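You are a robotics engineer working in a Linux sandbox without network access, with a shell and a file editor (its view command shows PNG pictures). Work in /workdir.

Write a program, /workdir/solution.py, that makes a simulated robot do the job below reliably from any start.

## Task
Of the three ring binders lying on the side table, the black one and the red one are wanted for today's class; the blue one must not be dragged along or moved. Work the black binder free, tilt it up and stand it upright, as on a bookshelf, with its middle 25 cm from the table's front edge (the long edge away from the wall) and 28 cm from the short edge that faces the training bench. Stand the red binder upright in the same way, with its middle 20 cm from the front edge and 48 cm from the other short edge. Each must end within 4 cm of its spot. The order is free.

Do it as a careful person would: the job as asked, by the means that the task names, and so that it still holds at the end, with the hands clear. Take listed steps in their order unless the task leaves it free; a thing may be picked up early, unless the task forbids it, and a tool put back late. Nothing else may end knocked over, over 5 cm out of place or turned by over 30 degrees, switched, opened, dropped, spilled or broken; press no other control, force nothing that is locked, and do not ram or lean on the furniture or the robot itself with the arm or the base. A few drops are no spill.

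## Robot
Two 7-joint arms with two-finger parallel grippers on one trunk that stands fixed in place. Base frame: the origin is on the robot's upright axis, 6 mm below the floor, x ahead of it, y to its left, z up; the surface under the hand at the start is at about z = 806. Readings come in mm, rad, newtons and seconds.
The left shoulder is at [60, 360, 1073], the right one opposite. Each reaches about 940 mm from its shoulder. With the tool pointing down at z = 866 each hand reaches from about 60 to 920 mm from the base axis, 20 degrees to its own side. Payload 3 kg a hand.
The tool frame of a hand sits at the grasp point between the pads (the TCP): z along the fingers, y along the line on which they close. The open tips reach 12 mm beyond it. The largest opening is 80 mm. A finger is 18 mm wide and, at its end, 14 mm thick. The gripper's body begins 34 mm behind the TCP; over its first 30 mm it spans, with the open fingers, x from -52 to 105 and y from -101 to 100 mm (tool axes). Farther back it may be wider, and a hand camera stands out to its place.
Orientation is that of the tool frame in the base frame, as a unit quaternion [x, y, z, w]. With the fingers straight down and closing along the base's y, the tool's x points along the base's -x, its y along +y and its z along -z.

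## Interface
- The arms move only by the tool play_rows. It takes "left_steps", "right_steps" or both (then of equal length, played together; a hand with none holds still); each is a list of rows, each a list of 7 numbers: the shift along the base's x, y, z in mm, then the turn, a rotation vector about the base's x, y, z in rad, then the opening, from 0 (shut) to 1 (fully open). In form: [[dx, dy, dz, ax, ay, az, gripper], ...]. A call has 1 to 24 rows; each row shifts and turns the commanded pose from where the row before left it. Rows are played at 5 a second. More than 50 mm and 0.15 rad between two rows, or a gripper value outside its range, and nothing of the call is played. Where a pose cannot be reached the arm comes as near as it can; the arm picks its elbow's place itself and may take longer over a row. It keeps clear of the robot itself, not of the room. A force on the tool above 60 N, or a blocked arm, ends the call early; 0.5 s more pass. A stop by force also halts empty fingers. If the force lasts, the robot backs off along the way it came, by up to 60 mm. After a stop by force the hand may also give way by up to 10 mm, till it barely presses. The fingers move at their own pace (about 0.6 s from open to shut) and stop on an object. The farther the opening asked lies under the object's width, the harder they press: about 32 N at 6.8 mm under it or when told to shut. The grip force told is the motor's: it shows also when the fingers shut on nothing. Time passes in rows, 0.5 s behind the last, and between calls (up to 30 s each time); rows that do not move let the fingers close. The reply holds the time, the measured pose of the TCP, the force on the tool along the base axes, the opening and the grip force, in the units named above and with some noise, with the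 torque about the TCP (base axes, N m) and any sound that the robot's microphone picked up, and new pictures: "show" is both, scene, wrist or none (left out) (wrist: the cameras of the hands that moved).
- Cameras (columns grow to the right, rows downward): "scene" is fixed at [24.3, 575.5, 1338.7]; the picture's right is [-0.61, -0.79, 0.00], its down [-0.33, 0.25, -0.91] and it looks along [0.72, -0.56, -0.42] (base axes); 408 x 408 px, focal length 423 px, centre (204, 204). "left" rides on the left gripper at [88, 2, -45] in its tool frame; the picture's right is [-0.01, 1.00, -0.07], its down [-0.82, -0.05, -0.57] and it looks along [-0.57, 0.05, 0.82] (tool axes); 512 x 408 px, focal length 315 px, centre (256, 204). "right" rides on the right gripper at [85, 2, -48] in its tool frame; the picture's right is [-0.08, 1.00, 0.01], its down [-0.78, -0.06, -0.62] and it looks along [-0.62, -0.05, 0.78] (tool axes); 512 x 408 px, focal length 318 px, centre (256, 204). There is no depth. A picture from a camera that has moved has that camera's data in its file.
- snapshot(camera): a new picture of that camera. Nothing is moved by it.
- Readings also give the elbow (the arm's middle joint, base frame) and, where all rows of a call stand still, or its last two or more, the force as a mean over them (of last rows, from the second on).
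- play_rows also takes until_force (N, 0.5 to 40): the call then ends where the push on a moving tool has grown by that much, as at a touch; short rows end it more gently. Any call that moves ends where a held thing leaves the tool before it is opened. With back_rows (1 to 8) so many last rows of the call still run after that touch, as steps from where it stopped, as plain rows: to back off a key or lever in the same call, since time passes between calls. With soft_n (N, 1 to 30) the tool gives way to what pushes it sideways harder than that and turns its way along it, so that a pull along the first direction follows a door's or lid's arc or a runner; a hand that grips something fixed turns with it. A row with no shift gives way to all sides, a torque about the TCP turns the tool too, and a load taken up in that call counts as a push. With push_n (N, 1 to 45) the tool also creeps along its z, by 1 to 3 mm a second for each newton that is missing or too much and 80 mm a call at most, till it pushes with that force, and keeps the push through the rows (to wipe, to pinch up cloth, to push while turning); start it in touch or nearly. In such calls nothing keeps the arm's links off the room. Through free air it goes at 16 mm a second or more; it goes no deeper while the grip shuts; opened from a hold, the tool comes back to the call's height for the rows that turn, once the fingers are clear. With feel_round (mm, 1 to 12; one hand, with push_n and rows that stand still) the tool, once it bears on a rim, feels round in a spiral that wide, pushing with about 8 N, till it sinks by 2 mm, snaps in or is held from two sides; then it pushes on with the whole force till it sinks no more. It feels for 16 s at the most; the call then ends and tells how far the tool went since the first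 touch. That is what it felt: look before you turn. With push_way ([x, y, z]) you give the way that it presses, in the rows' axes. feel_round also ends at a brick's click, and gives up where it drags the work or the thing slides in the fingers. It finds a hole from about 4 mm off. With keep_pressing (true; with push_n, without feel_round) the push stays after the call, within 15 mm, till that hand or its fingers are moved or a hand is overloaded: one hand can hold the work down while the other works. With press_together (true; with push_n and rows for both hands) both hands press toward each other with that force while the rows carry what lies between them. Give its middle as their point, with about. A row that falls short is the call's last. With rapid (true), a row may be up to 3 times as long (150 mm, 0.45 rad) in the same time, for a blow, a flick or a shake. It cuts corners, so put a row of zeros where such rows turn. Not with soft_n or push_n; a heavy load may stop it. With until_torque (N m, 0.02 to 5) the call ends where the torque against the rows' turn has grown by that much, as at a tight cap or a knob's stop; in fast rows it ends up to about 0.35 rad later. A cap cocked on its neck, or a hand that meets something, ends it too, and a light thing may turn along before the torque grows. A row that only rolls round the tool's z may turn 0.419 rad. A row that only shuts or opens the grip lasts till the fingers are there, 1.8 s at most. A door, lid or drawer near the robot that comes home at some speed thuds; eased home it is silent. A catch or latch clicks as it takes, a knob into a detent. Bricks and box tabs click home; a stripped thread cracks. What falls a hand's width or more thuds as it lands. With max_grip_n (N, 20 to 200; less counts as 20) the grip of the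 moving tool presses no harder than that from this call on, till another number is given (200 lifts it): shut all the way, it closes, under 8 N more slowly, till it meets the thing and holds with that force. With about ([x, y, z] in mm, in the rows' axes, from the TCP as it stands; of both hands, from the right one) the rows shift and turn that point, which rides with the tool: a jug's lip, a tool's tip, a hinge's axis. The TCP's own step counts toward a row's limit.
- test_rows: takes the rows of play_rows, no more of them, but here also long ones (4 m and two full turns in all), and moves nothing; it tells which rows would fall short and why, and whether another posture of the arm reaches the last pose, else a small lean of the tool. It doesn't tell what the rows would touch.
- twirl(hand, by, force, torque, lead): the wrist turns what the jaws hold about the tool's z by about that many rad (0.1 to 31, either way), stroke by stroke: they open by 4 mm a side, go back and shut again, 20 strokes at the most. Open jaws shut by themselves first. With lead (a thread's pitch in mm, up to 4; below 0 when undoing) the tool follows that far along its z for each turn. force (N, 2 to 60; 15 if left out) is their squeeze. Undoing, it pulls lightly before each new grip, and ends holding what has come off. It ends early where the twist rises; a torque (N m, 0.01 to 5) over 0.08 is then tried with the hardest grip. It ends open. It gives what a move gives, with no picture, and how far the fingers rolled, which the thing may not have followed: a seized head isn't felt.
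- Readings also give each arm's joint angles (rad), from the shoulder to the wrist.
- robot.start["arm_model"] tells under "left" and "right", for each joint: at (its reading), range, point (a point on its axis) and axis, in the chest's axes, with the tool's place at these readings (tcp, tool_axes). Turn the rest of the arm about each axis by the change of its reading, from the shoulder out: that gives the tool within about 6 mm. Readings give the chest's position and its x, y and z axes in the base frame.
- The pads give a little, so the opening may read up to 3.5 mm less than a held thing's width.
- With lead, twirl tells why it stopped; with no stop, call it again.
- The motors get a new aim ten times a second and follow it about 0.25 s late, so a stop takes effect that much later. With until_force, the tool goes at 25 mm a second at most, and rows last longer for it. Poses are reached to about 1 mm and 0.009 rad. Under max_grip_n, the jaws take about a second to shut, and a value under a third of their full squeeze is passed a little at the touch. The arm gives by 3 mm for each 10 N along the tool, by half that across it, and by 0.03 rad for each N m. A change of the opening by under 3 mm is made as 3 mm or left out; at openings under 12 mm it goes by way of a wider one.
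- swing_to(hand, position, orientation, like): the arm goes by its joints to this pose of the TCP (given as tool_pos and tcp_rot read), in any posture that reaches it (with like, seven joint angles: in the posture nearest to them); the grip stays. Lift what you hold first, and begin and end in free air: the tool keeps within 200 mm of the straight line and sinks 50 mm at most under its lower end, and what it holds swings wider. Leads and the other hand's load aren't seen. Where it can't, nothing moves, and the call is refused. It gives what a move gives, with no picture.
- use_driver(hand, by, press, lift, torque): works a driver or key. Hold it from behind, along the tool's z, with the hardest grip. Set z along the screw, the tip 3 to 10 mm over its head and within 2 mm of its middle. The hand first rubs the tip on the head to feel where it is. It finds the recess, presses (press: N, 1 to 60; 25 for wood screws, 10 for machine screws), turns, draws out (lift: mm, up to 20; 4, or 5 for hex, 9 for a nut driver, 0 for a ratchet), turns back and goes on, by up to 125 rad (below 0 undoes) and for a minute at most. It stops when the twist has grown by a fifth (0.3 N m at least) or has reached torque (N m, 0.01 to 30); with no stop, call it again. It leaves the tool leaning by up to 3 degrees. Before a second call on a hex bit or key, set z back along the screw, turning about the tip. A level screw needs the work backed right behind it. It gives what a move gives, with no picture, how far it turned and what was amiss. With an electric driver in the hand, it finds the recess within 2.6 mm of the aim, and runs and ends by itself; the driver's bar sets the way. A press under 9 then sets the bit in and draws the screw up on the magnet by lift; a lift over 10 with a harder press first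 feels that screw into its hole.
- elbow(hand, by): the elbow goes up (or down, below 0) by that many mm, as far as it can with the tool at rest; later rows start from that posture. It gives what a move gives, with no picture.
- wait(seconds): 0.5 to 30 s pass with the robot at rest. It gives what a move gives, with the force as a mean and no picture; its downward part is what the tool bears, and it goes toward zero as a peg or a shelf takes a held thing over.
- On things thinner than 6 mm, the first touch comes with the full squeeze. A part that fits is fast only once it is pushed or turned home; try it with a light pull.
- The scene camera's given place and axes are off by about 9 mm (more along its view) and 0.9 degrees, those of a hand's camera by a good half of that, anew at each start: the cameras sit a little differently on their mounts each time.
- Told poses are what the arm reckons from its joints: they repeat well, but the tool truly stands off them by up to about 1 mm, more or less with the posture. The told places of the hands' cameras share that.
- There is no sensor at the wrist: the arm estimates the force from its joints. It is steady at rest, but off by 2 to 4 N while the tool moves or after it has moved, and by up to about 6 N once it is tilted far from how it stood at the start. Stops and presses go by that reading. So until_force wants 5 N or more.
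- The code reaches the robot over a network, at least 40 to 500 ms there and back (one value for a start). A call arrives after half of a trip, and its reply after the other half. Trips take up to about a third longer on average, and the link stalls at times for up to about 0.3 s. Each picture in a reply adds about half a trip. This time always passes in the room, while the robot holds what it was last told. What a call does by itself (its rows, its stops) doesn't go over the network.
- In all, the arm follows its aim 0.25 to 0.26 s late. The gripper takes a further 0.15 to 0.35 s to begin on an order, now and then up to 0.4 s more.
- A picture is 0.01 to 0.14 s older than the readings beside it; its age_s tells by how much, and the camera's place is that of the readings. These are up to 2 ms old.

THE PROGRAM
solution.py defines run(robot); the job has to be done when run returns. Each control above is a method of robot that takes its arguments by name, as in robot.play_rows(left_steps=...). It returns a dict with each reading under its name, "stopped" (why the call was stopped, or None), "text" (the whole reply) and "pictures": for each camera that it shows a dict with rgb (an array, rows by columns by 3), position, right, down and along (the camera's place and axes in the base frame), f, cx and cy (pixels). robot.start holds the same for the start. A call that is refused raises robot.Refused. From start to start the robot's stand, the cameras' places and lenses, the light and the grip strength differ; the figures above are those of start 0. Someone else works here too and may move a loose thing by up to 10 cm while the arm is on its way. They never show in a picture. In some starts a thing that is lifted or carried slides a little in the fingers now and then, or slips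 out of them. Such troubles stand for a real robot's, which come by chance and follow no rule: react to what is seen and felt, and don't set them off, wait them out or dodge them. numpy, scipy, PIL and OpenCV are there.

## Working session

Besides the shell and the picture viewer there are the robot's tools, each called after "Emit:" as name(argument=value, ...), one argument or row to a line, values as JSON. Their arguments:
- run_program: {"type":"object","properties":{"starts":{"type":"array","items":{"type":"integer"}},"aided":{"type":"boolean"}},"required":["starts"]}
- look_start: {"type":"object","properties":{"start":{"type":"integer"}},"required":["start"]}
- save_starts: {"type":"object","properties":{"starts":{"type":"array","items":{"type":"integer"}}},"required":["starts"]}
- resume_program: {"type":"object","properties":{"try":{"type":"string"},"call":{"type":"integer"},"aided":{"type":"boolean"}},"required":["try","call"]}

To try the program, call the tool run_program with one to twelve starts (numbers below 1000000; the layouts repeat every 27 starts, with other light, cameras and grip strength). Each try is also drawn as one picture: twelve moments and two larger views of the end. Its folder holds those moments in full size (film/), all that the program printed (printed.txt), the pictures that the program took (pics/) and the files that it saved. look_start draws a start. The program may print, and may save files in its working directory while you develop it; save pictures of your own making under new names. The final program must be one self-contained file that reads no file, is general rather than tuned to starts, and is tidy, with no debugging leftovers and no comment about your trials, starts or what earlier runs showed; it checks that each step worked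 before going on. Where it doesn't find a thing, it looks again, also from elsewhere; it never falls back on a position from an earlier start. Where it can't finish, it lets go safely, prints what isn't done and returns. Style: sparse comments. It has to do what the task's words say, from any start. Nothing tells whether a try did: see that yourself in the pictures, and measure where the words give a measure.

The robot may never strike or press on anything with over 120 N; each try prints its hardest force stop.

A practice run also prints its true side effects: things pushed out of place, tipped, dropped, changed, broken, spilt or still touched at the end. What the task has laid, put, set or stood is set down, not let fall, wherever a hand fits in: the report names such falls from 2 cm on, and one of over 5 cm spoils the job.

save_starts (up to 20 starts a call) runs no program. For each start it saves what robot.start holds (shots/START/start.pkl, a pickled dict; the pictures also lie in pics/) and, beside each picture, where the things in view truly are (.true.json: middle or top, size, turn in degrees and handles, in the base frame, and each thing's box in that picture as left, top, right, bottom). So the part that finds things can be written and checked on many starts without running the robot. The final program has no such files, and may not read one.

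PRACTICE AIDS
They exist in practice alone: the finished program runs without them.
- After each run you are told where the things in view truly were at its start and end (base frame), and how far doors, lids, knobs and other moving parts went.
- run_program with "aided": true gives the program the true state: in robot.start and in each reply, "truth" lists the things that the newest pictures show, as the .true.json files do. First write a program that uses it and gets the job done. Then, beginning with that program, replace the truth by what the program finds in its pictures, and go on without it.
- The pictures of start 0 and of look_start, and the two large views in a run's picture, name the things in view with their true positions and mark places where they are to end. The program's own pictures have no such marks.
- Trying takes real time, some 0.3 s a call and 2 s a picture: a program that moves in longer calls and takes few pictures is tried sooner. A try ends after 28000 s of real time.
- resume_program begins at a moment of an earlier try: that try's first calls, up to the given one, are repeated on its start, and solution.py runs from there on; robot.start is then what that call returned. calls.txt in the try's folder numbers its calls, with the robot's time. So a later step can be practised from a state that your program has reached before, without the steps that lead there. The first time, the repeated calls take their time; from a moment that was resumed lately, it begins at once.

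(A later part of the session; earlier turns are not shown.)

View /tmp/m_scene0.png

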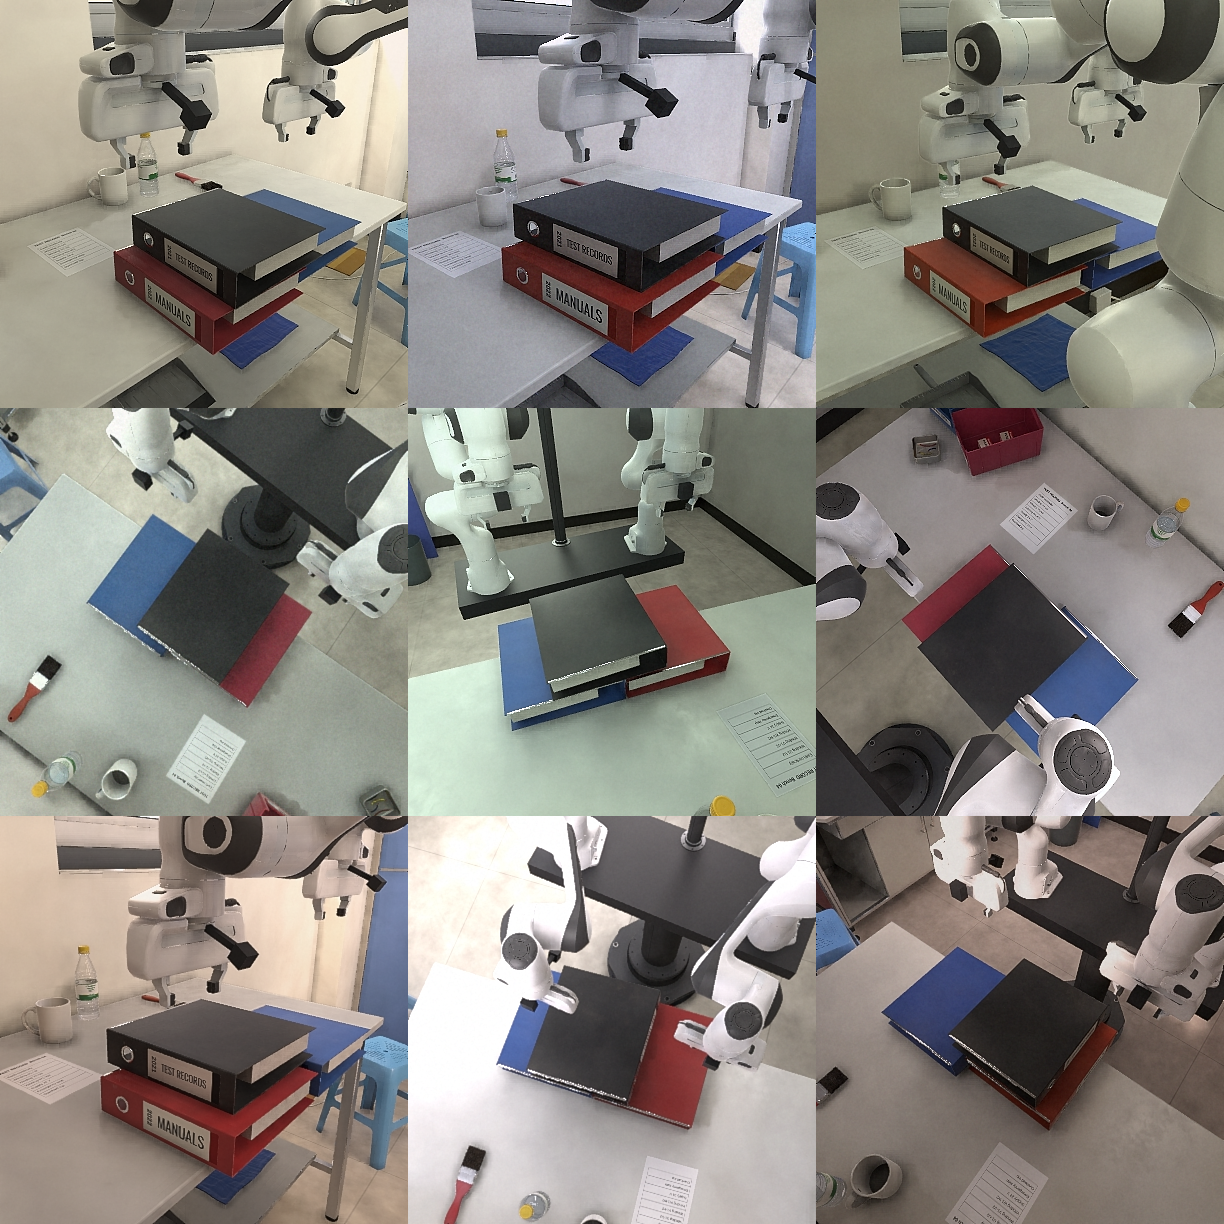

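View /tmp/m_scene1.png

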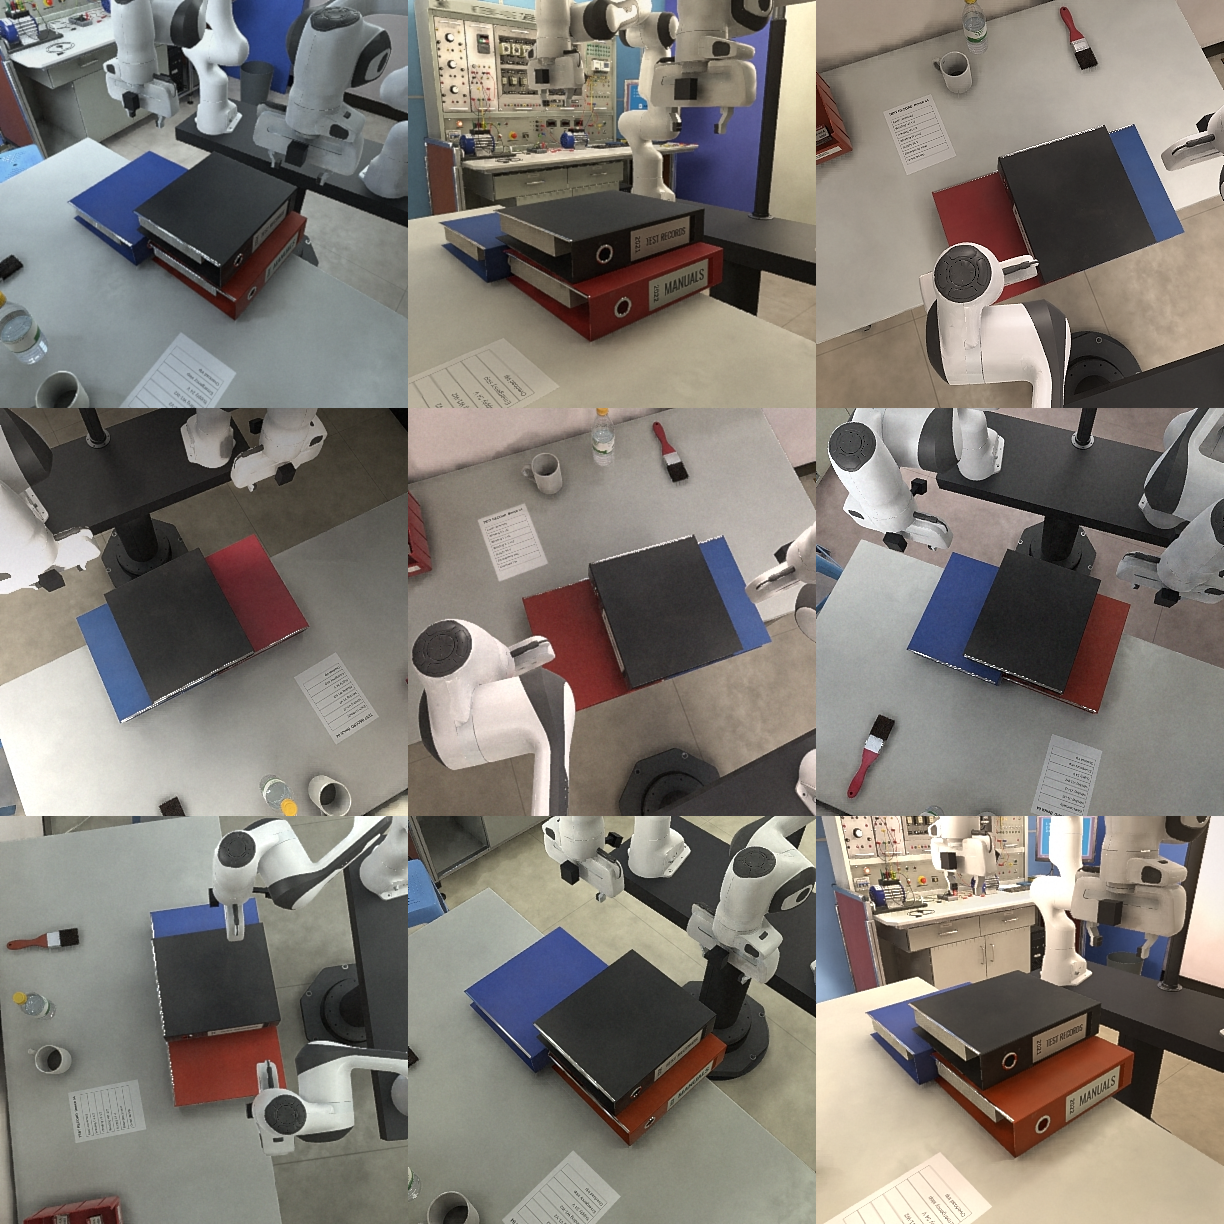

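View /tmp/m_scene2.png

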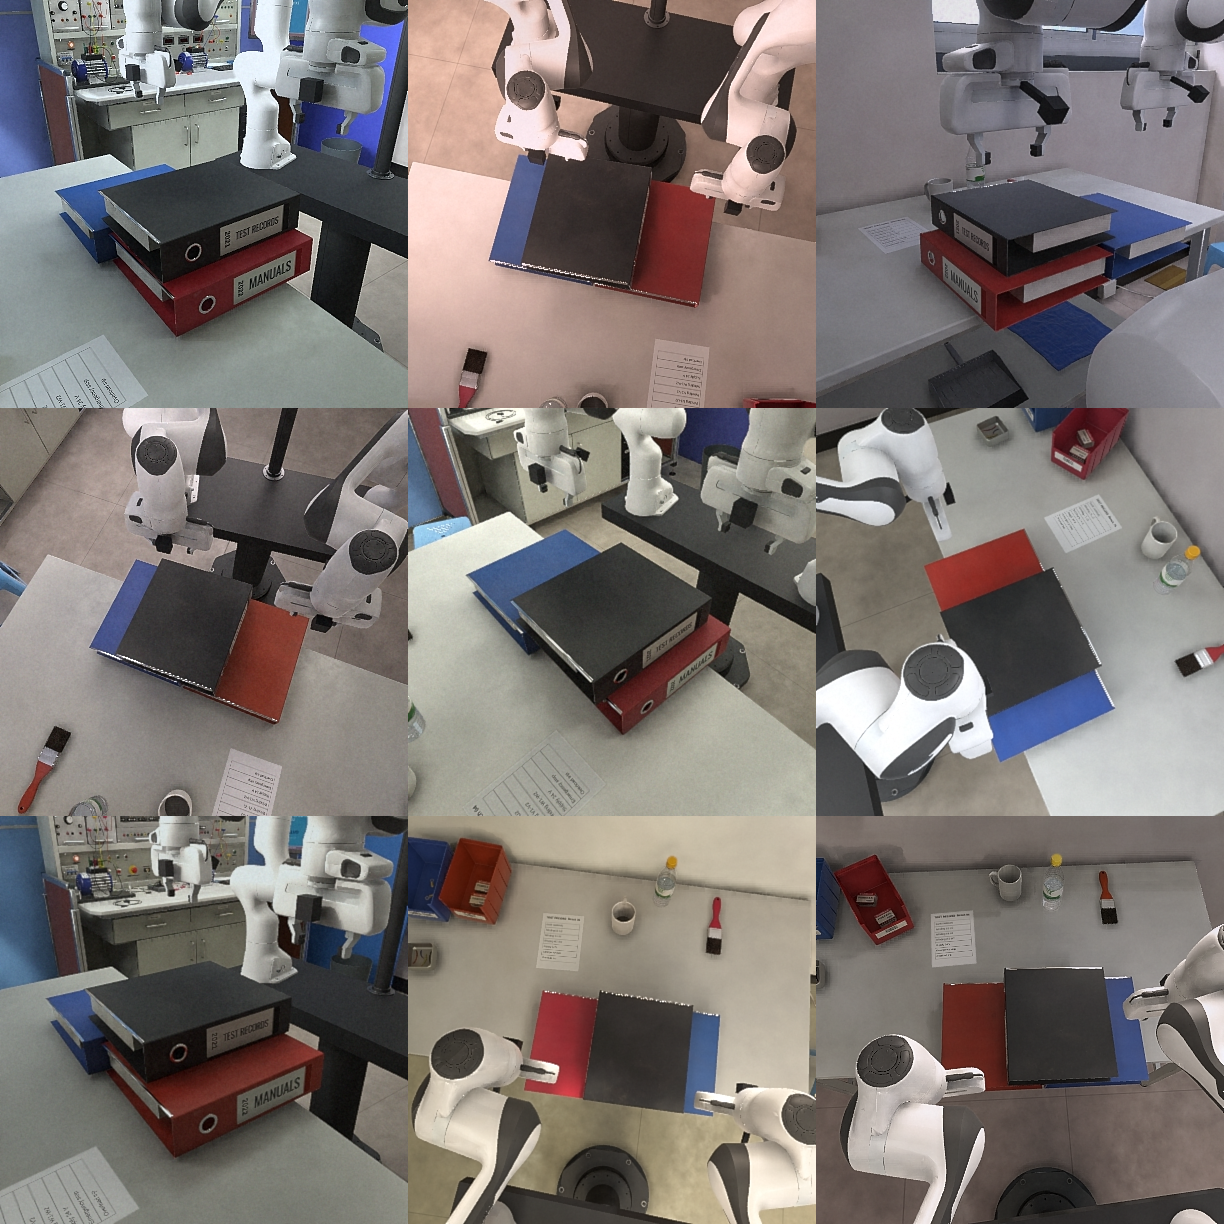

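```bash
cd /workdir; cat > /tmp/z.py <<'E'
import pickle, json, numpy as np
from PIL import Image
def im(s,c='scene'): return Image.fromarray(pickle.load(open(f'shots/{s}/start.pkl','rb'))['pictures'][c]['rgb'])
a=im(20).crop((90,160,390,340)).resize((1200,720),Image.BICUBIC)
b=im(10).crop((20,180,320,345)).resize((1200,660),Image.BICUBIC)
o=np.vstack([np.array(a),np.array(b)]).astype(float)
o=255*(o/255)**0.6
Image.fromarray(o.astype(np.uint8)).save('/tmp/z.png')
E
python3 /tmp/z.py
```

```text
(no output)
```

View /tmp/z.png

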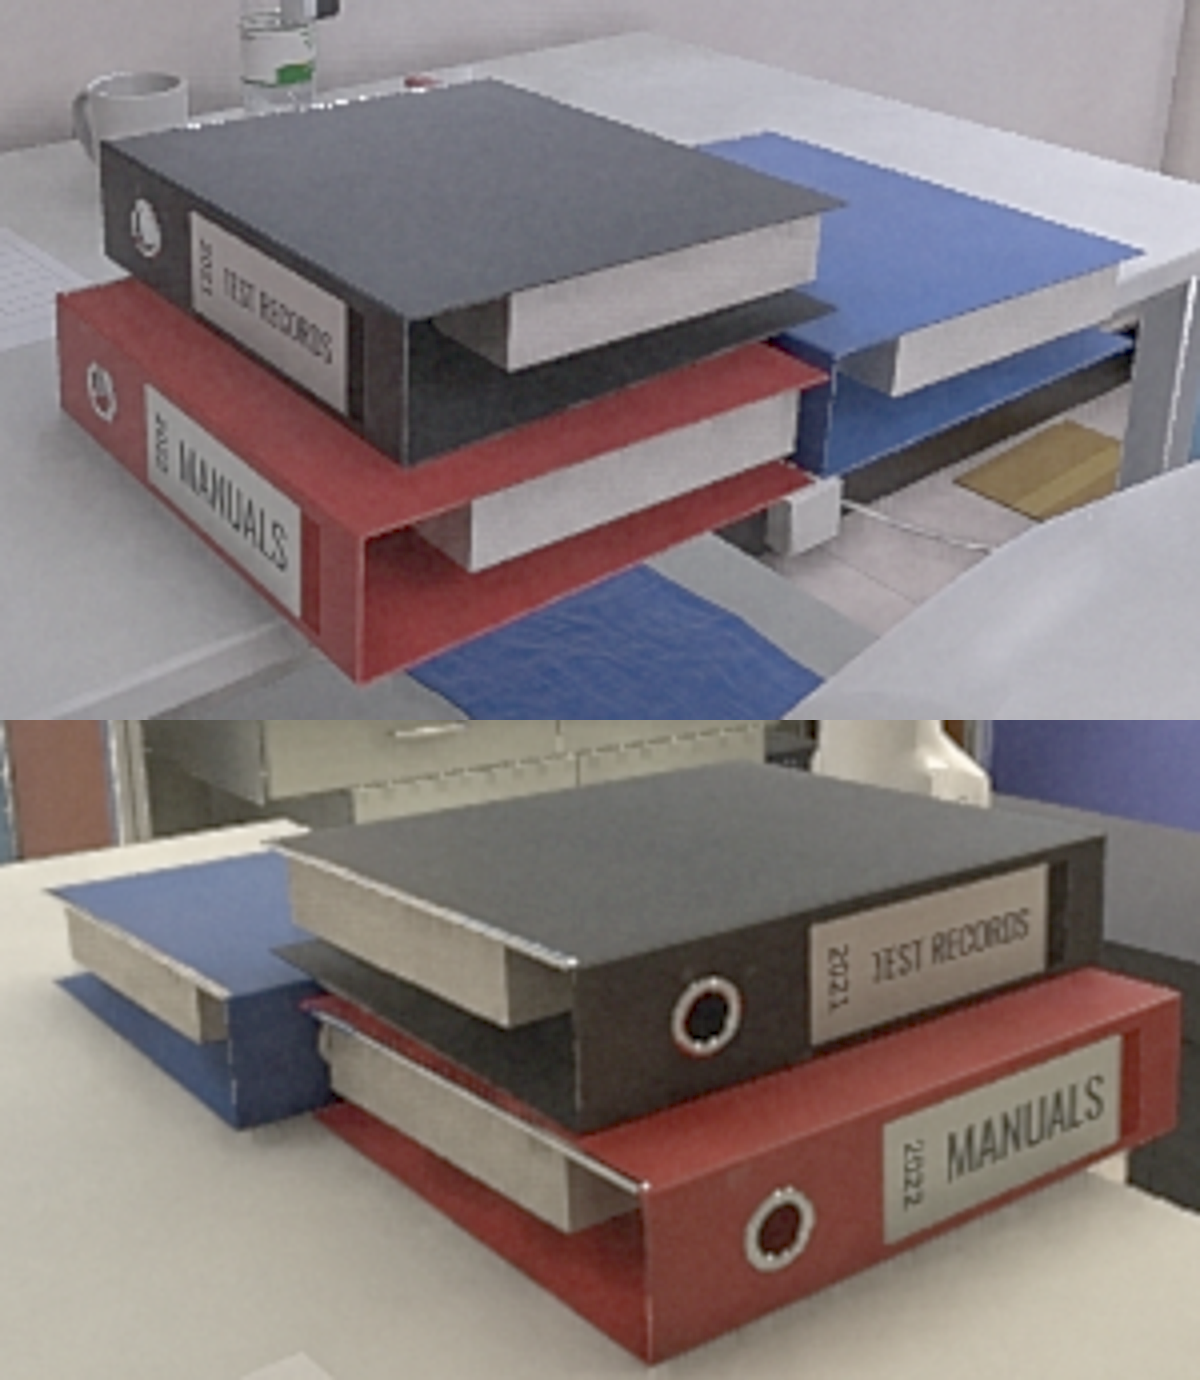

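Emit:
look_start(
  start=26,
)

```text
t: 0.0
left_tool_pos: [476.2, 228.5, 1136.2]
left_tcp_rot: [-0.001, 1.0, 0.0, 0.0]
left_wrist_force: [0.0, 0.0, 0.0]
left_wrist_torque: [0.0, 0.0, 0.0]
left_width: 79.9
left_grip_force: 0.2
left_joint angles: [0.148, -0.384, 0.14, 2.299, 0.056, 1.223, 0.26]
left_elbow: [16.0, 355.1, 1397.0]
right_tool_pos: [576.7, -258.0, 1149.6]
right_tcp_rot: [-0.001, 1.0, 0.0, 0.0]
right_wrist_force: [0.0, 0.0, 0.0]
right_wrist_torque: [0.0, 0.0, 0.0]
right_width: 79.9
right_grip_force: 0.0
right_joint angles: [0.098, -0.108, 0.093, 1.99, 0.01, 1.26, 0.185]
right_elbow: [106.8, -347.9, 1396.1]
chest position: [0.1, -0.1, 1073.0]
chest axes: [[1.0, 0.0005, 0.0], [-0.0005, 1.0, 0.0], [0.0, 0.0, 1.0]]
pictures: runs/003_start26/pics/000_scene.png, runs/003_start26/pics/000_right.png, runs/003_start26/pics/000_left.png
```

```bash
cd /workdir; python3 -c "
from PIL import Image
import numpy as np
Image.fromarray(np.hstack([np.array(Image.open(f'runs/003_start26/pics/000_{c}.png').convert('RGB')) for c in ['scene','right','left']])).save('/tmp/z.png')"; ls runs runs/*
```

```text
runs:
003_start26

runs/003_start26:
pics
```

View /tmp/z.png

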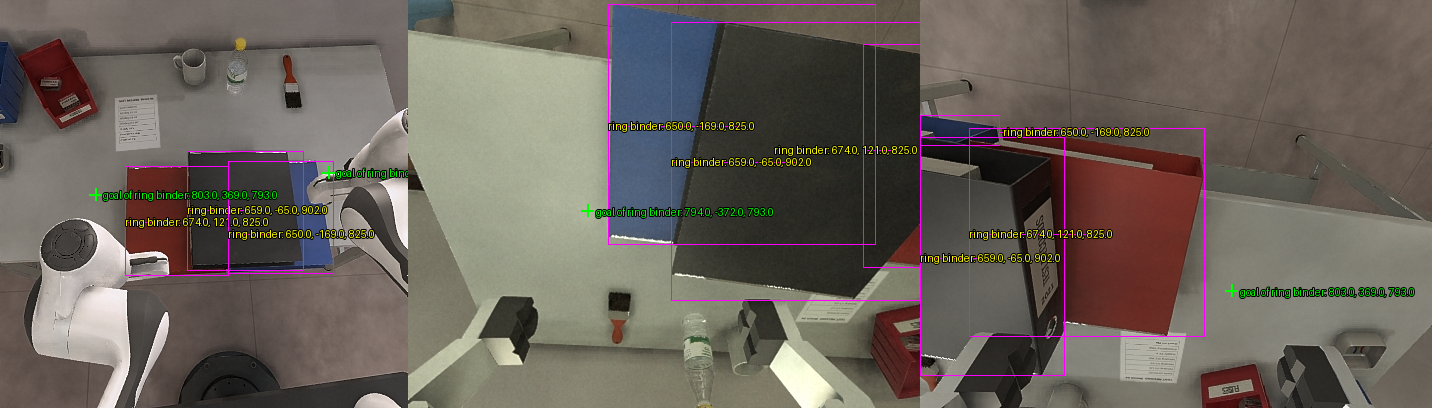

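```bash
mkdir -p /workdir/dev; cd /workdir/dev; cat > kin.py <<'E'
import numpy as np
from scipy.spatial.transform import Rotation as Rot
def rot(v):
    v=np.asarray(v,float); a=np.linalg.norm(v)
    if a<1e-12: return np.eye(3)
    x,y,z=v/a; K=np.array([[0,-z,y],[z,0,-x],[-y,x,0]])
    return np.eye(3)+np.sin(a)*K+(1-np.cos(a))*K@K
def rotvec(R): return Rot.from_matrix(R).as_rotvec()
class Kin:
    def __init__(s,start,hand):
        m=start['arm_model'][hand]; C=np.array(start['chest axes']).T; c=np.array(start['chest position'])
        s.q0=np.array(m['at']); s.lo,s.hi=np.array(m['range']).T
        s.pt=np.array(m['point'])@C.T+c; s.ax=np.array(m['axis'])@C.T; s.ax/=np.linalg.norm(s.ax,axis=1)[:,None]
        s.p0=C@np.array(m['tcp'])+c; s.R0=C@np.array(m['tool_axes']).T
    def fk(s,q):
        R=np.eye(3); t=np.zeros(3); P=[];A=[]
        for i in range(7):
            P.append(R@s.pt[i]+t); A.append(R@s.ax[i])
            Q=rot(s.ax[i]*(q[i]-s.q0[i])); t=t+R@(s.pt[i]-Q@s.pt[i]); R=R@Q
        return R@s.p0+t,R@s.R0,np.array(P),np.array(A)
    def ik(s,p,R,q,n=60,center=0.0):
        q=np.array(q,float)
        for k in range(n):
            pp,RR,P,A=s.fk(q)
            e=np.r_[(p-pp)/300,rotvec(R@RR.T)]
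            J=np.vstack([np.cross(A,pp-P).T/300,A.T])
            Ji=J.T@np.linalg.inv(J@J.T+1e-3*np.eye(6))
            dq=Ji@e
            if center and k<n-8:
                g=0.02*(1/(q-s.lo+.05)**2-1/(s.hi-q+.05)**2)
                dq+=center*(np.eye(7)-Ji@J)@np.clip(g,-.2,.2)
            elif np.abs(e).max()<1e-3: break
            dq*=min(1,0.4/max(np.abs(dq).max(),1e-9))
            q=np.clip(q+dq,s.lo,s.hi)
        pp,RR,P,A=s.fk(q)
        return q,np.linalg.norm(np.r_[(p-pp),300*rotvec(R@RR.T)])
    def margin(s,q): return np.minimum(q-s.lo,s.hi-q).min()
E
cat > k1.py <<'E'
import pickle,json,sys
from kin import *
np.set_printoptions(precision=2,suppress=True,linewidth=160)
st=pickle.load(open('../shots/0/start.pkl','rb'))
rng=np.random.default_rng(0)
def path(c,yaw,goal,side,phi,turn=90):
    Z=rot([0,0,np.radians(yaw)]); u,v,w=Z.T
    z=u*np.cos(phi)-v*np.sin(phi); y=w*side; R=np.c_[np.cross(y,z),y,z]
    p=np.array(c)-u*140+w*12; piv=np.array(c)+u*160-w*32
    out=[]
    for a in np.linspace(0,np.pi/2,10):
        Q=rot(v*a); out.append((piv+Q@(p-piv)-u*170*(a/np.pi*2),Q@R))
    p1,R1=out[-1]; g=np.r_[goal,1100]; m=np.r_[p1[0],goal[1],p1[2]+15]
    for f in np.linspace(0,1,8)[1:]: out.append((p1+(m-p1)*f,rot([0,0,np.radians(turn)*f])@R1))
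    for f in np.linspace(0,1,4)[1:]: out.append((m+(g-m)*f,out[-1][1]))
    return out
for hand,c,yaw,goal in [('right',(668,180,907),6,(850,-270)),('right',(618,-130,919),-6,(750,-440)),('left',(628,226,834),6,(720,470)),('left',(704,97,825),-2,(818,353)),('left',(638,55,842),-6,(770,300))]:
  K=Kin(st,hand)
  for side,phi,turn in [(1,10,90),(-1,18,90),(1,-18,-90)]:
    P=path(c,yaw,goal,side,np.radians(phi),turn); res=[]
    for t in range(14):
        q,e=K.ik(*P[0],rng.uniform(K.lo,K.hi)*.7+.3*K.q0,n=60,center=1)
        if e>2: continue
        qs=[q];es=[e]
        for p,R in P[1:]:
            q,e=K.ik(p,R,q,n=14,center=1); qs.append(q); es.append(e)
        qs=np.array(qs); res.append((max(es)>3,-min(K.margin(q) for q in qs),max(es),np.abs(np.diff(qs,axis=0)).max(),qs[0],qs[9],qs[-1],K.fk(qs[0])[2][3]))
    res.sort(key=lambda r:r[:2])
    print(hand,c,side,phi,turn)
    for r in res[:2]: print('    m %.2f e %.1f step %.2f'%(-r[1],r[2],r[3]),r[4],r[6],r[7].round())
E
time python3 k1.py
```

```text
right (668, 180, 907) 1 10 90
    m 0.00 e 686.2 step 0.78 [ 0.83  0.73  0.3   1.83 -2.05  1.47 -2.19] [-0.4   1.33  1.79  0.83 -1.59  1.73 -3.65] [ 224. -145. 1256.]
    m 0.00 e 686.2 step 0.78 [ 0.93  0.71  0.18  1.83 -1.99  1.42 -2.17] [-0.4   1.33  1.79  0.83 -1.59  1.73 -3.65] [ 208. -136. 1259.]
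right (668, 180, 907) -1 18 90
    m 0.00 e 618.6 step 0.80 [-1.2  -1.21  2.05  1.76 -0.97  0.75  0.81] [-2.86 -1.37  1.91  0.1   1.26  1.64 -2.93] [  16.  -46. 1150.]
    m 0.00 e 701.5 step 0.80 [ 1.02  0.77  0.11  1.73 -1.82  1.47  0.92] [ 0.13  1.73  0.01  0.1  -0.03  2.48 -3.15] [ 197. -118. 1244.]
right (668, 180, 907) 1 -18 -90
    m 0.00 e 109.9 step 0.73 [ 1.17  0.6  -0.21  2.01 -2.48  1.06 -1.79] [-0.44  0.84  0.94  1.13 -0.75  1.16 -2.83] [ 172. -142. 1289.]
    m 0.00 e 110.1 step 0.88 [ 1.62  0.74 -0.7   1.98 -2.36  0.88 -1.6 ] [-0.44  0.84  0.94  1.13 -0.75  1.16 -2.83] [ 101.  -98. 1263.]
right (618, -130, 919) 1 10 90
    m 0.00 e 657.7 step 1.06 [ 2.12  1.48 -0.96  2.29  2.02 -0.51  1.49] [-0.52  1.01  1.67  0.65  1.7  -0.58 -2.77] [ -48.  -53. 1056.]
    m 0.00 e 623.3 step 0.50 [-1.   -1.52  2.15  2.27  2.12 -0.47  1.41] [-2.86 -0.6   2.86  0.79  2.86 -0.58 -3.17] [ -55.  -56. 1043.]
right (618, -130, 919) -1 18 90
    m 0.46 e 0.0 step 0.37 [ 0.51  0.33  0.44  2.52 -1.83  1.62  1.22] [-0.06  0.27 -0.06  1.73  0.03  0.82 -3.17] [ 193. -246. 1348.]
    m 0.46 e 0.0 step 0.37 [ 0.22  0.39  0.72  2.53 -1.89  1.73  1.2 ] [-0.24  0.27  0.14  1.73 -0.05  0.82 -3.12] [ 222. -268. 1342.]
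right (618, -130, 919) 1 -18 -90
    m 0.00 e 7.5 step 0.91 [ 2.53 -0.42 -1.95  2.81 -2.83  1.54 -1.99] [ 1.96 -0.8  -1.72  1.67 -0.96  1.12 -2.63] [ 232. -387. 1349.]
    m 0.00 e 783.3 step 0.93 [-1.08  1.37  1.17  2.81  2.81  1.53 -2.82] [-0.23  1.73  2.83  3.04  2.86  2.59 -3.1 ] [ 275. -604. 1105.]
left (628, 226, 834) 1 10 90
    m 0.19 e 0.2 step 1.04 [ 0.94  0.47 -0.31  2.76 -2.56  1.56  1.73] [ 0.7   0.44 -1.02  1.69  0.45  1.08 -0.33] [ 207.  202. 1318.]
    m 0.18 e 0.2 step 1.07 [ 0.9   0.47 -0.27  2.77 -2.57  1.57  1.72] [ 0.68  0.42 -1.    1.69  0.43  1.07 -0.32] [ 211.  207. 1319.]
left (628, 226, 834) -1 18 90
    m 0.00 e 442.1 step 1.26 [ 1.42  0.65 -0.71  2.77 -2.58  1.47 -1.15] [ 0.09  0.84 -0.84  0.63 -2.45 -0.58 -0.27] [ 149.  129. 1286.]
    m 0.00 e 454.9 step 1.15 [ 1.81  0.98 -0.91  2.73 -2.41  1.22 -0.86] [ 2.86 -0.76 -2.86  0.54 -2.86 -0.58  0.09] [  53.   62. 1208.]
left (628, 226, 834) 1 -18 -90
    m 0.35 e 0.1 step 0.54 [-1.11 -1.17  2.05  2.55 -1.49  0.6   1.65] [-0.5   0.2   0.36  1.84 -0.07  0.8  -3.16] [ -11.   53. 1161.]
    m 0.35 e 0.2 step 0.54 [-1.06 -1.26  2.03  2.55 -1.44  0.51  1.63] [-0.51  0.2   0.36  1.84 -0.08  0.8  -3.16] [ -28.   52. 1136.]
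left (704, 97, 825) 1 10 90
    m 0.17 e 0.2 step 1.51 [ 1.06  0.62 -0.39  2.43 -2.61  1.35  1.7 ] [ 0.32  0.63 -0.47  1.2   0.3   1.2  -0.16] [ 208.  161. 1286.]
    m 0.16 e 0.2 step 1.51 [ 1.1   0.63 -0.42  2.43 -2.6   1.34  1.72] [ 0.33  0.63 -0.48  1.2   0.31  1.2  -0.17] [ 203.  155. 1284.]
left (704, 97, 825) -1 18 90
    m 0.00 e 458.0 step 0.87 [ 1.32  0.73 -0.65  2.44 -2.71  1.32 -1.23] [ 0.41  1.18 -1.42  0.74 -1.64 -0.58 -0.55] [ 173.  121. 1265.]
    m 0.00 e 459.3 step 0.73 [-1.33 -1.19  2.15  2.39 -2.5   1.04 -0.81] [-2.72 -1.18  1.72  0.75 -1.64 -0.58 -0.55] [  53.   42. 1149.]
left (704, 97, 825) 1 -18 -90
    m 0.16 e 0.1 step 0.52 [-1.39 -1.05  2.19  2.23 -1.66  0.78  1.55] [-2.48 -0.68  2.22  1.38  0.65  1.05 -3.49] [  74.   55. 1189.]
    m 0.16 e 0.1 step 0.52 [-1.36 -1.09  2.16  2.23 -1.63  0.74  1.55] [-2.48 -0.68  2.22  1.38  0.65  1.05 -3.49] [  64.   50. 1178.]
left (638, 55, 842) 1 10 90
    m 0.24 e 0.2 step 0.65 [-1.54 -0.66  2.43  2.54 -2.45  1.25  1.84] [-0.47  0.5   0.71  1.48 -0.36  1.12  0.17] [ 107.  115. 1284.]
    m 0.22 e 0.1 step 1.17 [ 0.91  0.48 -0.13  2.58 -2.62  1.46  1.58] [ 0.56  0.47 -0.59  1.48  0.3   1.1  -0.18] [ 201.  194. 1316.]
left (638, 55, 842) -1 18 90
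    m 0.00 e 800.9 step 0.49 [-0.79  1.22  1.    2.59  2.72  1.41 -2.54] [-0.85  1.73  2.04  2.78  2.86  2.04 -2.54] [ 328.  534. 1140.]
    m 0.00 e 571.1 step 0.53 [ 1.81  0.84 -0.89  2.55 -2.55  1.21 -1.06] [ 2.86 -0.72 -2.86  0.64 -2.86 -0.58  0.02] [  59.   82. 1245.]
left (638, 55, 842) 1 -18 -90
    m 0.51 e 0.0 step 0.44 [-1.14 -1.02  2.13  2.35 -1.58  0.76  1.52] [-0.7   0.51  0.96  1.63 -0.52  0.93 -2.87] [   3.   65. 1202.]
    m 0.51 e 0.0 step 0.44 [-1.15 -1.01  2.14  2.35 -1.59  0.77  1.52] [-0.7   0.5   0.95  1.63 -0.52  0.93 -2.87] [   6.   66. 1205.]
real	0m10.573s
user	0m10.301s
sys	0m0.141s
```

```bash
cd /workdir/dev; cat > lib0.py <<'E'
import pickle
np.set_printoptions(precision=2,suppress=True,linewidth=180)
class Arm:
    def __init__(s,robot,hand):
        s.r=robot; s.h=hand; s.K=Kin(robot.start,hand) if 'arm_model' in robot.start else None; s.g=1.0; s.take(robot.start)
    def take(s,o):
        h=s.h; s.o=o; s.p=np.array(o[h+'_tool_pos']); s.R=Rot.from_quat(o[h+'_tcp_rot']).as_matrix()
        s.q=np.array(o[h+'_joint angles']); s.f=np.array(o[h+'_wrist_force']); s.tq=np.array(o[h+'_wrist_torque']); s.w=o[h+'_width']
        return o
    def log(s,tag):
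        print(tag,'t',s.o['t'],'p',s.p,'f',s.f,'tq',s.tq,'w',s.w,'gf',s.o[s.h+'_grip_force'],'q',s.q,s.o['stopped'])
    def truth(s):
        o=s.r.snapshot(camera='scene')
        t=o.get('truth'); t=t['things'] if isinstance(t,dict) else t
        for x in t:
            if 'binder' in x['name']: print('      ',{k:v for k,v in x.items() if k not in('box','name')})
    def rows(s,poses,step=30,turn=.12):
        p,R=s.p,s.R; out=[]
        for p1,R1 in poses:
            d=p1-p; a=rotvec(R1@R.T); n=int(max(1,np.ceil(np.linalg.norm(d)/step),np.ceil(np.linalg.norm(a)/turn)))
            out+=[[*map(float,d/n),*map(float,a/n),s.g]]*n; p,R=p1,R1
        return out
    def play(s,rows,**k):
        for i in range(0,len(rows),24):
            o=s.take(s.r.play_rows(**{s.h+'_steps':rows[i:i+24]},**k))
            if o['stopped']: break
        return o
    def go(s,p,R=None,step=30,turn=.12,**k): return s.play(s.rows([(np.array(p,float),s.R if R is None else R)],step,turn),**k)
    def grip(s,mm,n=3,**k):
        s.g=mm/80; return s.play([[0,0,0,0,0,0,s.g]]*n,**k)
    def swing(s,p,R,like=None):
        k={} if like is None else {'like':[float(x) for x in like]}
        return s.take(s.r.swing_to(hand=s.h,position=[float(x) for x in p],orientation=[float(x) for x in Rot.from_matrix(R).as_quat()],**k))
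def things(o):
    t=o['truth']; return t['things'] if isinstance(t,dict) else t
E
cat > e1.py <<'E'
def run(robot):
    print(robot.start['truth'])
    b=[t for t in things(robot.start) if 'binder' in t['name']]
    k=max(b,key=lambda t:t['centre'][2]); c=np.array(k['centre']); T,W,H=k['size']
    tilt=np.arcsin(((k['foot_top_z'][1]-k['foot_top_z'][0])-T)/W)
    B=rot([0,0,np.radians(k['yaw']-90)])@rot([tilt+0.041,0,0]); u,v,w=B.T
    top=c+w*T*.425-u*H/2
    A=Arm(robot,'right'); L=Arm(robot,'left')
    L.go([450,420,1150],step=45)
    R=np.c_[np.cross(-w,u),-w,u]
    p=top-u*110-w*20
    q,e=A.K.ik(p+[0,0,100],R,[0.5,0.33,0.44,2.5,-1.83,1.62,1.22],center=1); print(q,e)
    o=A.swing(p+[0,0,100],R,q); print(o['text']); A.log('swing')
    P=[]
    P.append(robot.snapshot(camera='right')['pictures'])
    o=A.go(p,show='both'); A.log('pre'); P.append(o['pictures']); print(o['text'])
    o=A.go(p+u*60,show='wrist'); A.log('pre'); P.append(o['pictures'])
    pickle.dump(P,open('pics.pkl','wb'))
    A.grip(0)
    A.go(top-u*25-w*38+v*112); A.log('near')
    o=A.go(top+u*15-w*38+v*112,step=3,until_force=5,show='both'); A.log('probe hollow'); print(o['text']); A.truth()
    A.go(A.p-u*50)
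E
cat kin.py lib0.py e1.py > ../solution.py
```

```text
(no output)
```

Emit:
run_program(
  starts=[26],
  aided=true,
)

```text
start 26: the program ran to its end; ended at 20 s after 10 calls; force stops 0; side effects: none; picture: runs/004_start26/film.png
truly, at the start (base frame, mm): ring binder middle [659.0, -65.0, 902.0], turned 85.0 degrees; side table top top [951.0, 87.0, 793.0], turned 175.0 degrees; ring binder middle [674.0, 121.0, 825.0], turned 85.0 degrees; ring binder middle [650.0, -169.0, 825.0], turned 85.0 degrees
truly, at the end (base frame, mm): ring binder middle [678.0, -75.0, 902.0], turned 84.0 degrees; side table top top [951.0, 87.0, 793.0], turned 175.0 degrees; ring binder middle [674.0, 121.0, 825.0], turned 85.0 degrees; ring binder middle [651.0, -169.0, 825.0], turned 85.0 degrees
.1 -44.  914.2] f [-0.8  2.9  0.2] tq [-0.13 -0.08 -0.4 ] w 79.9 gf 0.0 q [ 0.6   0.34  0.58  2.63 -1.94  1.67  1.43] None
t: 7.7
left_tool_pos: [450.0, 419.4, 1150.1]
left_tcp_rot: [-0.001, 1.0, 0.0, 0.001]
left_wrist_force: [0.1, -1.6, 1.8]
left_wrist_torque: [0.08, 0.02, 0.02]
left_width: 79.9
left_grip_force: 0.1
left_joint angles: [-0.003, -0.524, -0.124, 2.381, -0.065, 1.281, -0.091]
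left_elbow: [-26.8, 370.0, 1388.1]
right_tool_pos: [391.1, -44.0, 914.2]
right_tcp_rot: [-0.443, 0.549, -0.491, 0.511]
right_wrist_force: [-0.8, 2.9, 0.2]
right_wrist_torque: [-0.13, -0.08, -0.4]
right_width: 79.9
right_grip_force: 0.0
right_joint angles: [0.6, 0.337, 0.579, 2.634, -1.936, 1.672, 1.426]
right_elbow: [175.0, -227.3, 1348.1]
right joints allow a turn about the tool's z of: [1.222, -5.061]
chest position: [-0.0, -0.1, 1073.0]
chest axes: [[1.0, 0.0, 0.0001], [0.0, 1.0, 0.0], [-0.0001, 0.0, 1.0]]
pre t 9.4 p [450.8 -48.1 915.6] f [-1.   2.7  1.9] tq [-0.36  0.15 -0.53] w 79.9 gf 0.0 q [ 0.53  0.35  0.49  2.57 -2.08  1.59  1.39] None
near t 13.4 p [486.   62.2 910.9] f [0.5 2.8 0.8] tq [-0.22 -0.19 -0.43] w 0.0 gf 40.6 q [ 0.61  0.57  0.48  2.22 -2.09  1.61  1.22] None
probe hollow t 17.1 p [524.1  59.6 911.4] f [-1.2  1.5  1.3] tq [-0.48 -0.1  -0.39] w 0.0 gf 40.9 q [ 0.58  0.59  0.44  2.16 -2.15  1.55  1.21] None
t: 17.1
left_tool_pos: [450.0, 419.4, 1150.0]
left_tcp_rot: [-0.001, 1.0, 0.0, 0.001]
left_wrist_force: [0.0, -2.5, 0.1]
left_wrist_torque: [0.07, -0.01, -0.03]
left_width: 79.9
left_grip_force: 0.1
left_joint angles: [-0.003, -0.524, -0.124, 2.381, -0.065, 1.281, -0.091]
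left_elbow: [-26.8, 370.0, 1388.1]
right_tool_pos: [524.1, 59.6, 911.4]
right_tcp_rot: [-0.443, 0.55, -0.491, 0.51]
right_wrist_force: [-1.2, 1.5, 1.3]
right_wrist_torque: [-0.48, -0.1, -0.39]
right_width: 0.0
right_grip_force: 40.9
right_joint angles: [0.581, 0.593, 0.443, 2.162, -2.147, 1.552, 1.206]
right_elbow: [239.9, -200.0, 1292.8]
right joints allow a turn about the tool's z of: [0.873, -4.887]
chest position: [-0.0, -0.1, 1073.0]
chest axes: [[1.0, 0.0, 0.0001], [0.0, 1.0, 0.0], [-0.0001, 0.0, 1.0]]
       {'centre': [678.0, -75.0, 902.0], 'size': [78.0, 285.0, 318.0], 'yaw': 84.0, 'tilt': 90, 'foot_top_z': [850.0, 953.0]}
       {'centre': [674.0, 121.0, 825.0], 'size': [78.0, 285.0, 318.0], 'yaw': 85.0, 'tilt': 90, 'foot_top_z': [781.0, 870.0]}
       {'centre': [651.0, -169.0, 825.0], 'size': [78.0, 285.0, 318.0], 'yaw': 85.0, 'tilt': 90, 'foot_top_z': [781.0, 870.0]}
```

```bash
cd /workdir; ls runs/004_start26 runs/004_start26/*/; cat runs/004_start26/calls.txt; head -c 1500 runs/004_start26/printed.txt; cat > dev/mont.py <<'E'
import sys,numpy as np
from PIL import Image
cols=int(sys.argv[1]); fs=sys.argv[2:]
ims=[Image.open(f).convert('RGB') for f in fs]
w=max(i.width for i in ims); h=max(i.height for i in ims); rows=-(-len(ims)//cols)
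o=Image.new('RGB',(w*cols,h*rows))
for k,i in enumerate(ims): o.paste(i,(k%cols*w,k//cols*h))
o.save('/tmp/z.png')
E
python3 dev/mont.py 2 $(ls runs/004_start26/pics/*right.png | tail -4)
```

```text
runs/004_start26:
calls.txt
film
film.png
pics
pics.pkl
printed.txt
solution.py

runs/004_start26/film/:
00_0s.png
01_5s.png
02_5s.png
03_8s.png
04_8s.png
05_13s.png
06_13s.png
07_17s.png
08_17s.png
09_18s.png
10_18s.png
11_20s.png

runs/004_start26/pics/:
000_left.json
000_left.png
000_right.json
000_right.png
000_scene.json
000_scene.png
004_right.json
004_right.png
005_right.json
005_right.png
005_scene.json
005_scene.png
006_right.json
006_right.png
010_right.json
010_right.png
010_scene.json
010_scene.png
011_scene.json
011_scene.png
1 1.7 s play_rows
2 5.4 s swing_to
3 5.8 s snapshot
4 7.7 s play_rows
5 9.4 s play_rows
6 11.7 s play_rows
7 13.4 s play_rows
8 17.1 s play_rows
9 17.9 s snapshot
10 19.4 s play_rows
[{'name': 'ring binder', 'centre': [659.0, -65.0, 902.0], 'size': [78.0, 285.0, 318.0], 'yaw': 85.0, 'tilt': 90, 'foot_top_z': [851.0, 953.0]}, {'name': 'side table top', 'top': [951.0, 87.0, 793.0], 'size': [720.0, 1440.0], 'yaw': 175.0}, {'name': 'ring binder', 'centre': [674.0, 121.0, 825.0], 'size': [78.0, 285.0, 318.0], 'yaw': 85.0, 'tilt': 90, 'foot_top_z': [781.0, 870.0]}, {'name': 'ring binder', 'centre': [650.0, -169.0, 825.0], 'size': [78.0, 285.0, 318.0], 'yaw': 85.0, 'tilt': 90, 'foot_top_z': [781.0, 870.0]}]
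[ 0.56 -0.07  0.62  2.7  -1.82  1.4   1.23] 0.04675590612679335
t: 5.4
left_tool_pos: [450.1, 419.3, 1149.9]
left_tcp_rot: [-0.001, 1.0, 0.0, 0.0]
left_wrist_force: [-1.1, -2.8, 0.5]
left_wrist_torque: [0.23, -0.01, -0.07]
left_width: 79.9
left_grip_force: 0.1
left_joint angles: [-0.003, -0.524, -0.124, 2.381, -0.065, 1.281, -0.091]
left_elbow: [-26.8, 370.0, 1388.1]
right_tool_pos: [390.6, -42.8, 1015.6]
right_tcp_rot: [-0.444, 0.549, -0.491, 0.511]
right_wrist_force: [-0.5, 0.9, 1.2]
right_wrist_torque: [-0.13, 0.02, -0.24]
right_width: 79.9
right_grip_force: 0.0
right_joint angles: [0.496, -0.07, 0.686, 2.704, -1.824, 1.395, 1.236]
right_elbow: [71.9, -294.0, 1393.2]
chest position: [0.1, -0.1, 1073.0]
chest axes: [[1.0, 0.0, -0.0001], [0.0, 1.0, 0.0], [0.0001, 0.0, 1.0]]
swing t 5.4 p [ 390.6  -42.8 1015.6] f [-0.5  0.9  1.2] tq [-0.13  0.02 -0.24] w 79.9 gf 0.0 q [ 0.5  -0.07  0.69  2.7  -1.82  1.4   1.24] None
pre t 7.7 p [391.1 -44.  914.2] f [-0.8  2.
```

View /tmp/z.png

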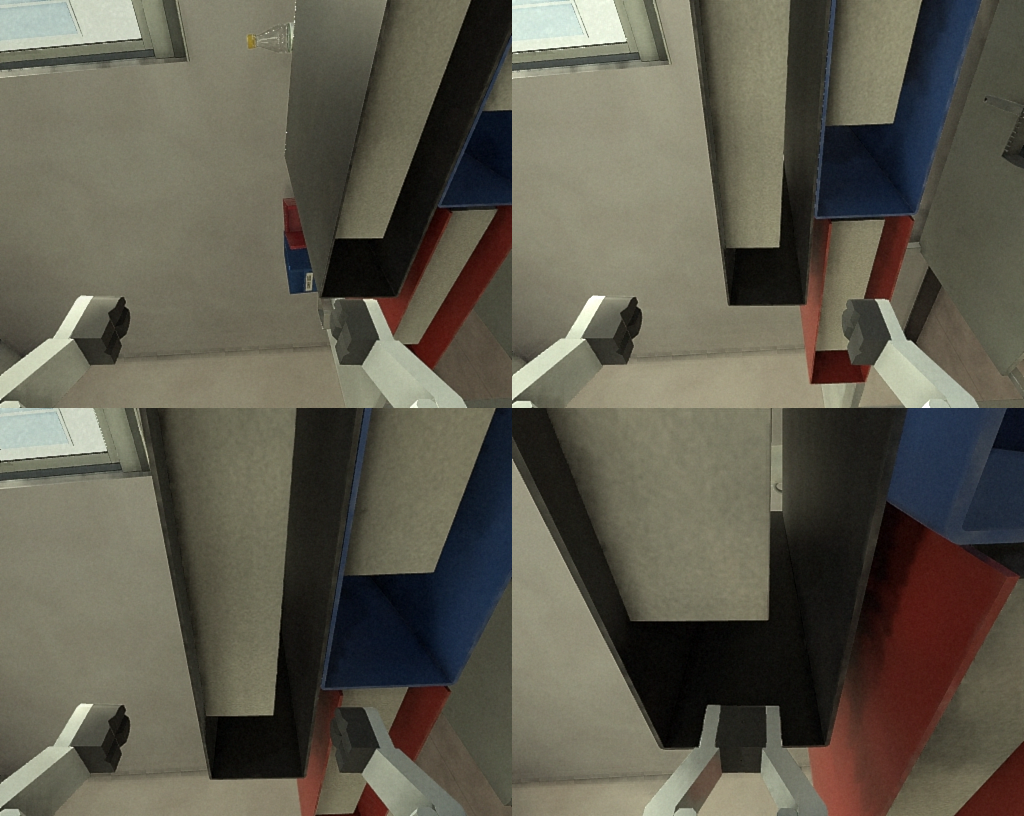

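```bash
cd /workdir/dev; cat >> lib0.py <<'E'
def black(robot,idx=0):
    o=robot.snapshot(camera='scene')
    b=[t for t in things(o) if 'binder' in t['name']]
    print('   T',[(t['centre'],t['yaw'],t.get('tilt'),t.get('foot_top_z')) for t in b])
    k=b[idx]; c=np.array(k['centre']); T,W,H=k['size']
    if 'foot_top_z' not in k or k.get('tilt',0)<80: return c,None,T,W,H
    tilt=np.arcsin(min(1,((k['foot_top_z'][1]-k['foot_top_z'][0])-T)/W))
    return c,rot([0,0,np.radians(k['yaw']-90)])@rot([tilt,0,0]),T,W,H
E
cat > e1.py <<'E'
def run(robot):
    c,B,T,W,H=black(robot); u,v,w=B.T
    A=Arm(robot,'right'); L=Arm(robot,'left')
    L.go([450,420,1150],step=45)
    A.grip(0)
    Z=np.array([0,0,1.]); u0=np.r_[u[:2],0]
    R=np.c_[-u0,np.cross(Z,u0),-Z]
    top=c+w*T*.425+u*30
    A.go(top+Z*30,R); A.take(robot.wait(seconds=.5)); A.log('above'); print(top)
    A.go(top-Z*5,step=2,until_force=6); A.log('touch')
    A.play([[0,0,0,0,0,0,0]]*4,push_n=10); A.log('push')
    for i in range(3):
        A.play([[*(-u0*4),0,0,0,0]]*5,push_n=10); A.log('drag'); black(robot)
    A.go(A.p+Z*80); A.grip(80)
    c,B,T,W,H=black(robot); u,v,w=B.T
    R=np.c_[np.cross(-w,u),-w,u]; end=c-u*H/2
    p=end-u*60
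    q,e=A.K.ik(p+[0,0,100],R,[0.5,0.33,0.44,2.5,-1.83,1.62,1.22],center=1)
    o=A.swing(p+[0,0,130],R,q); A.log('swing')
    A.go(p); A.go(end-u*20+w*27); A.log('near')
    A.go(end+u*0+w*27,step=2,until_force=5,show='wrist'); A.log('probe gap'); black(robot)
    A.go(p)
E
cat kin.py lib0.py e1.py > ../solution.py
```

```text
(no output)
```

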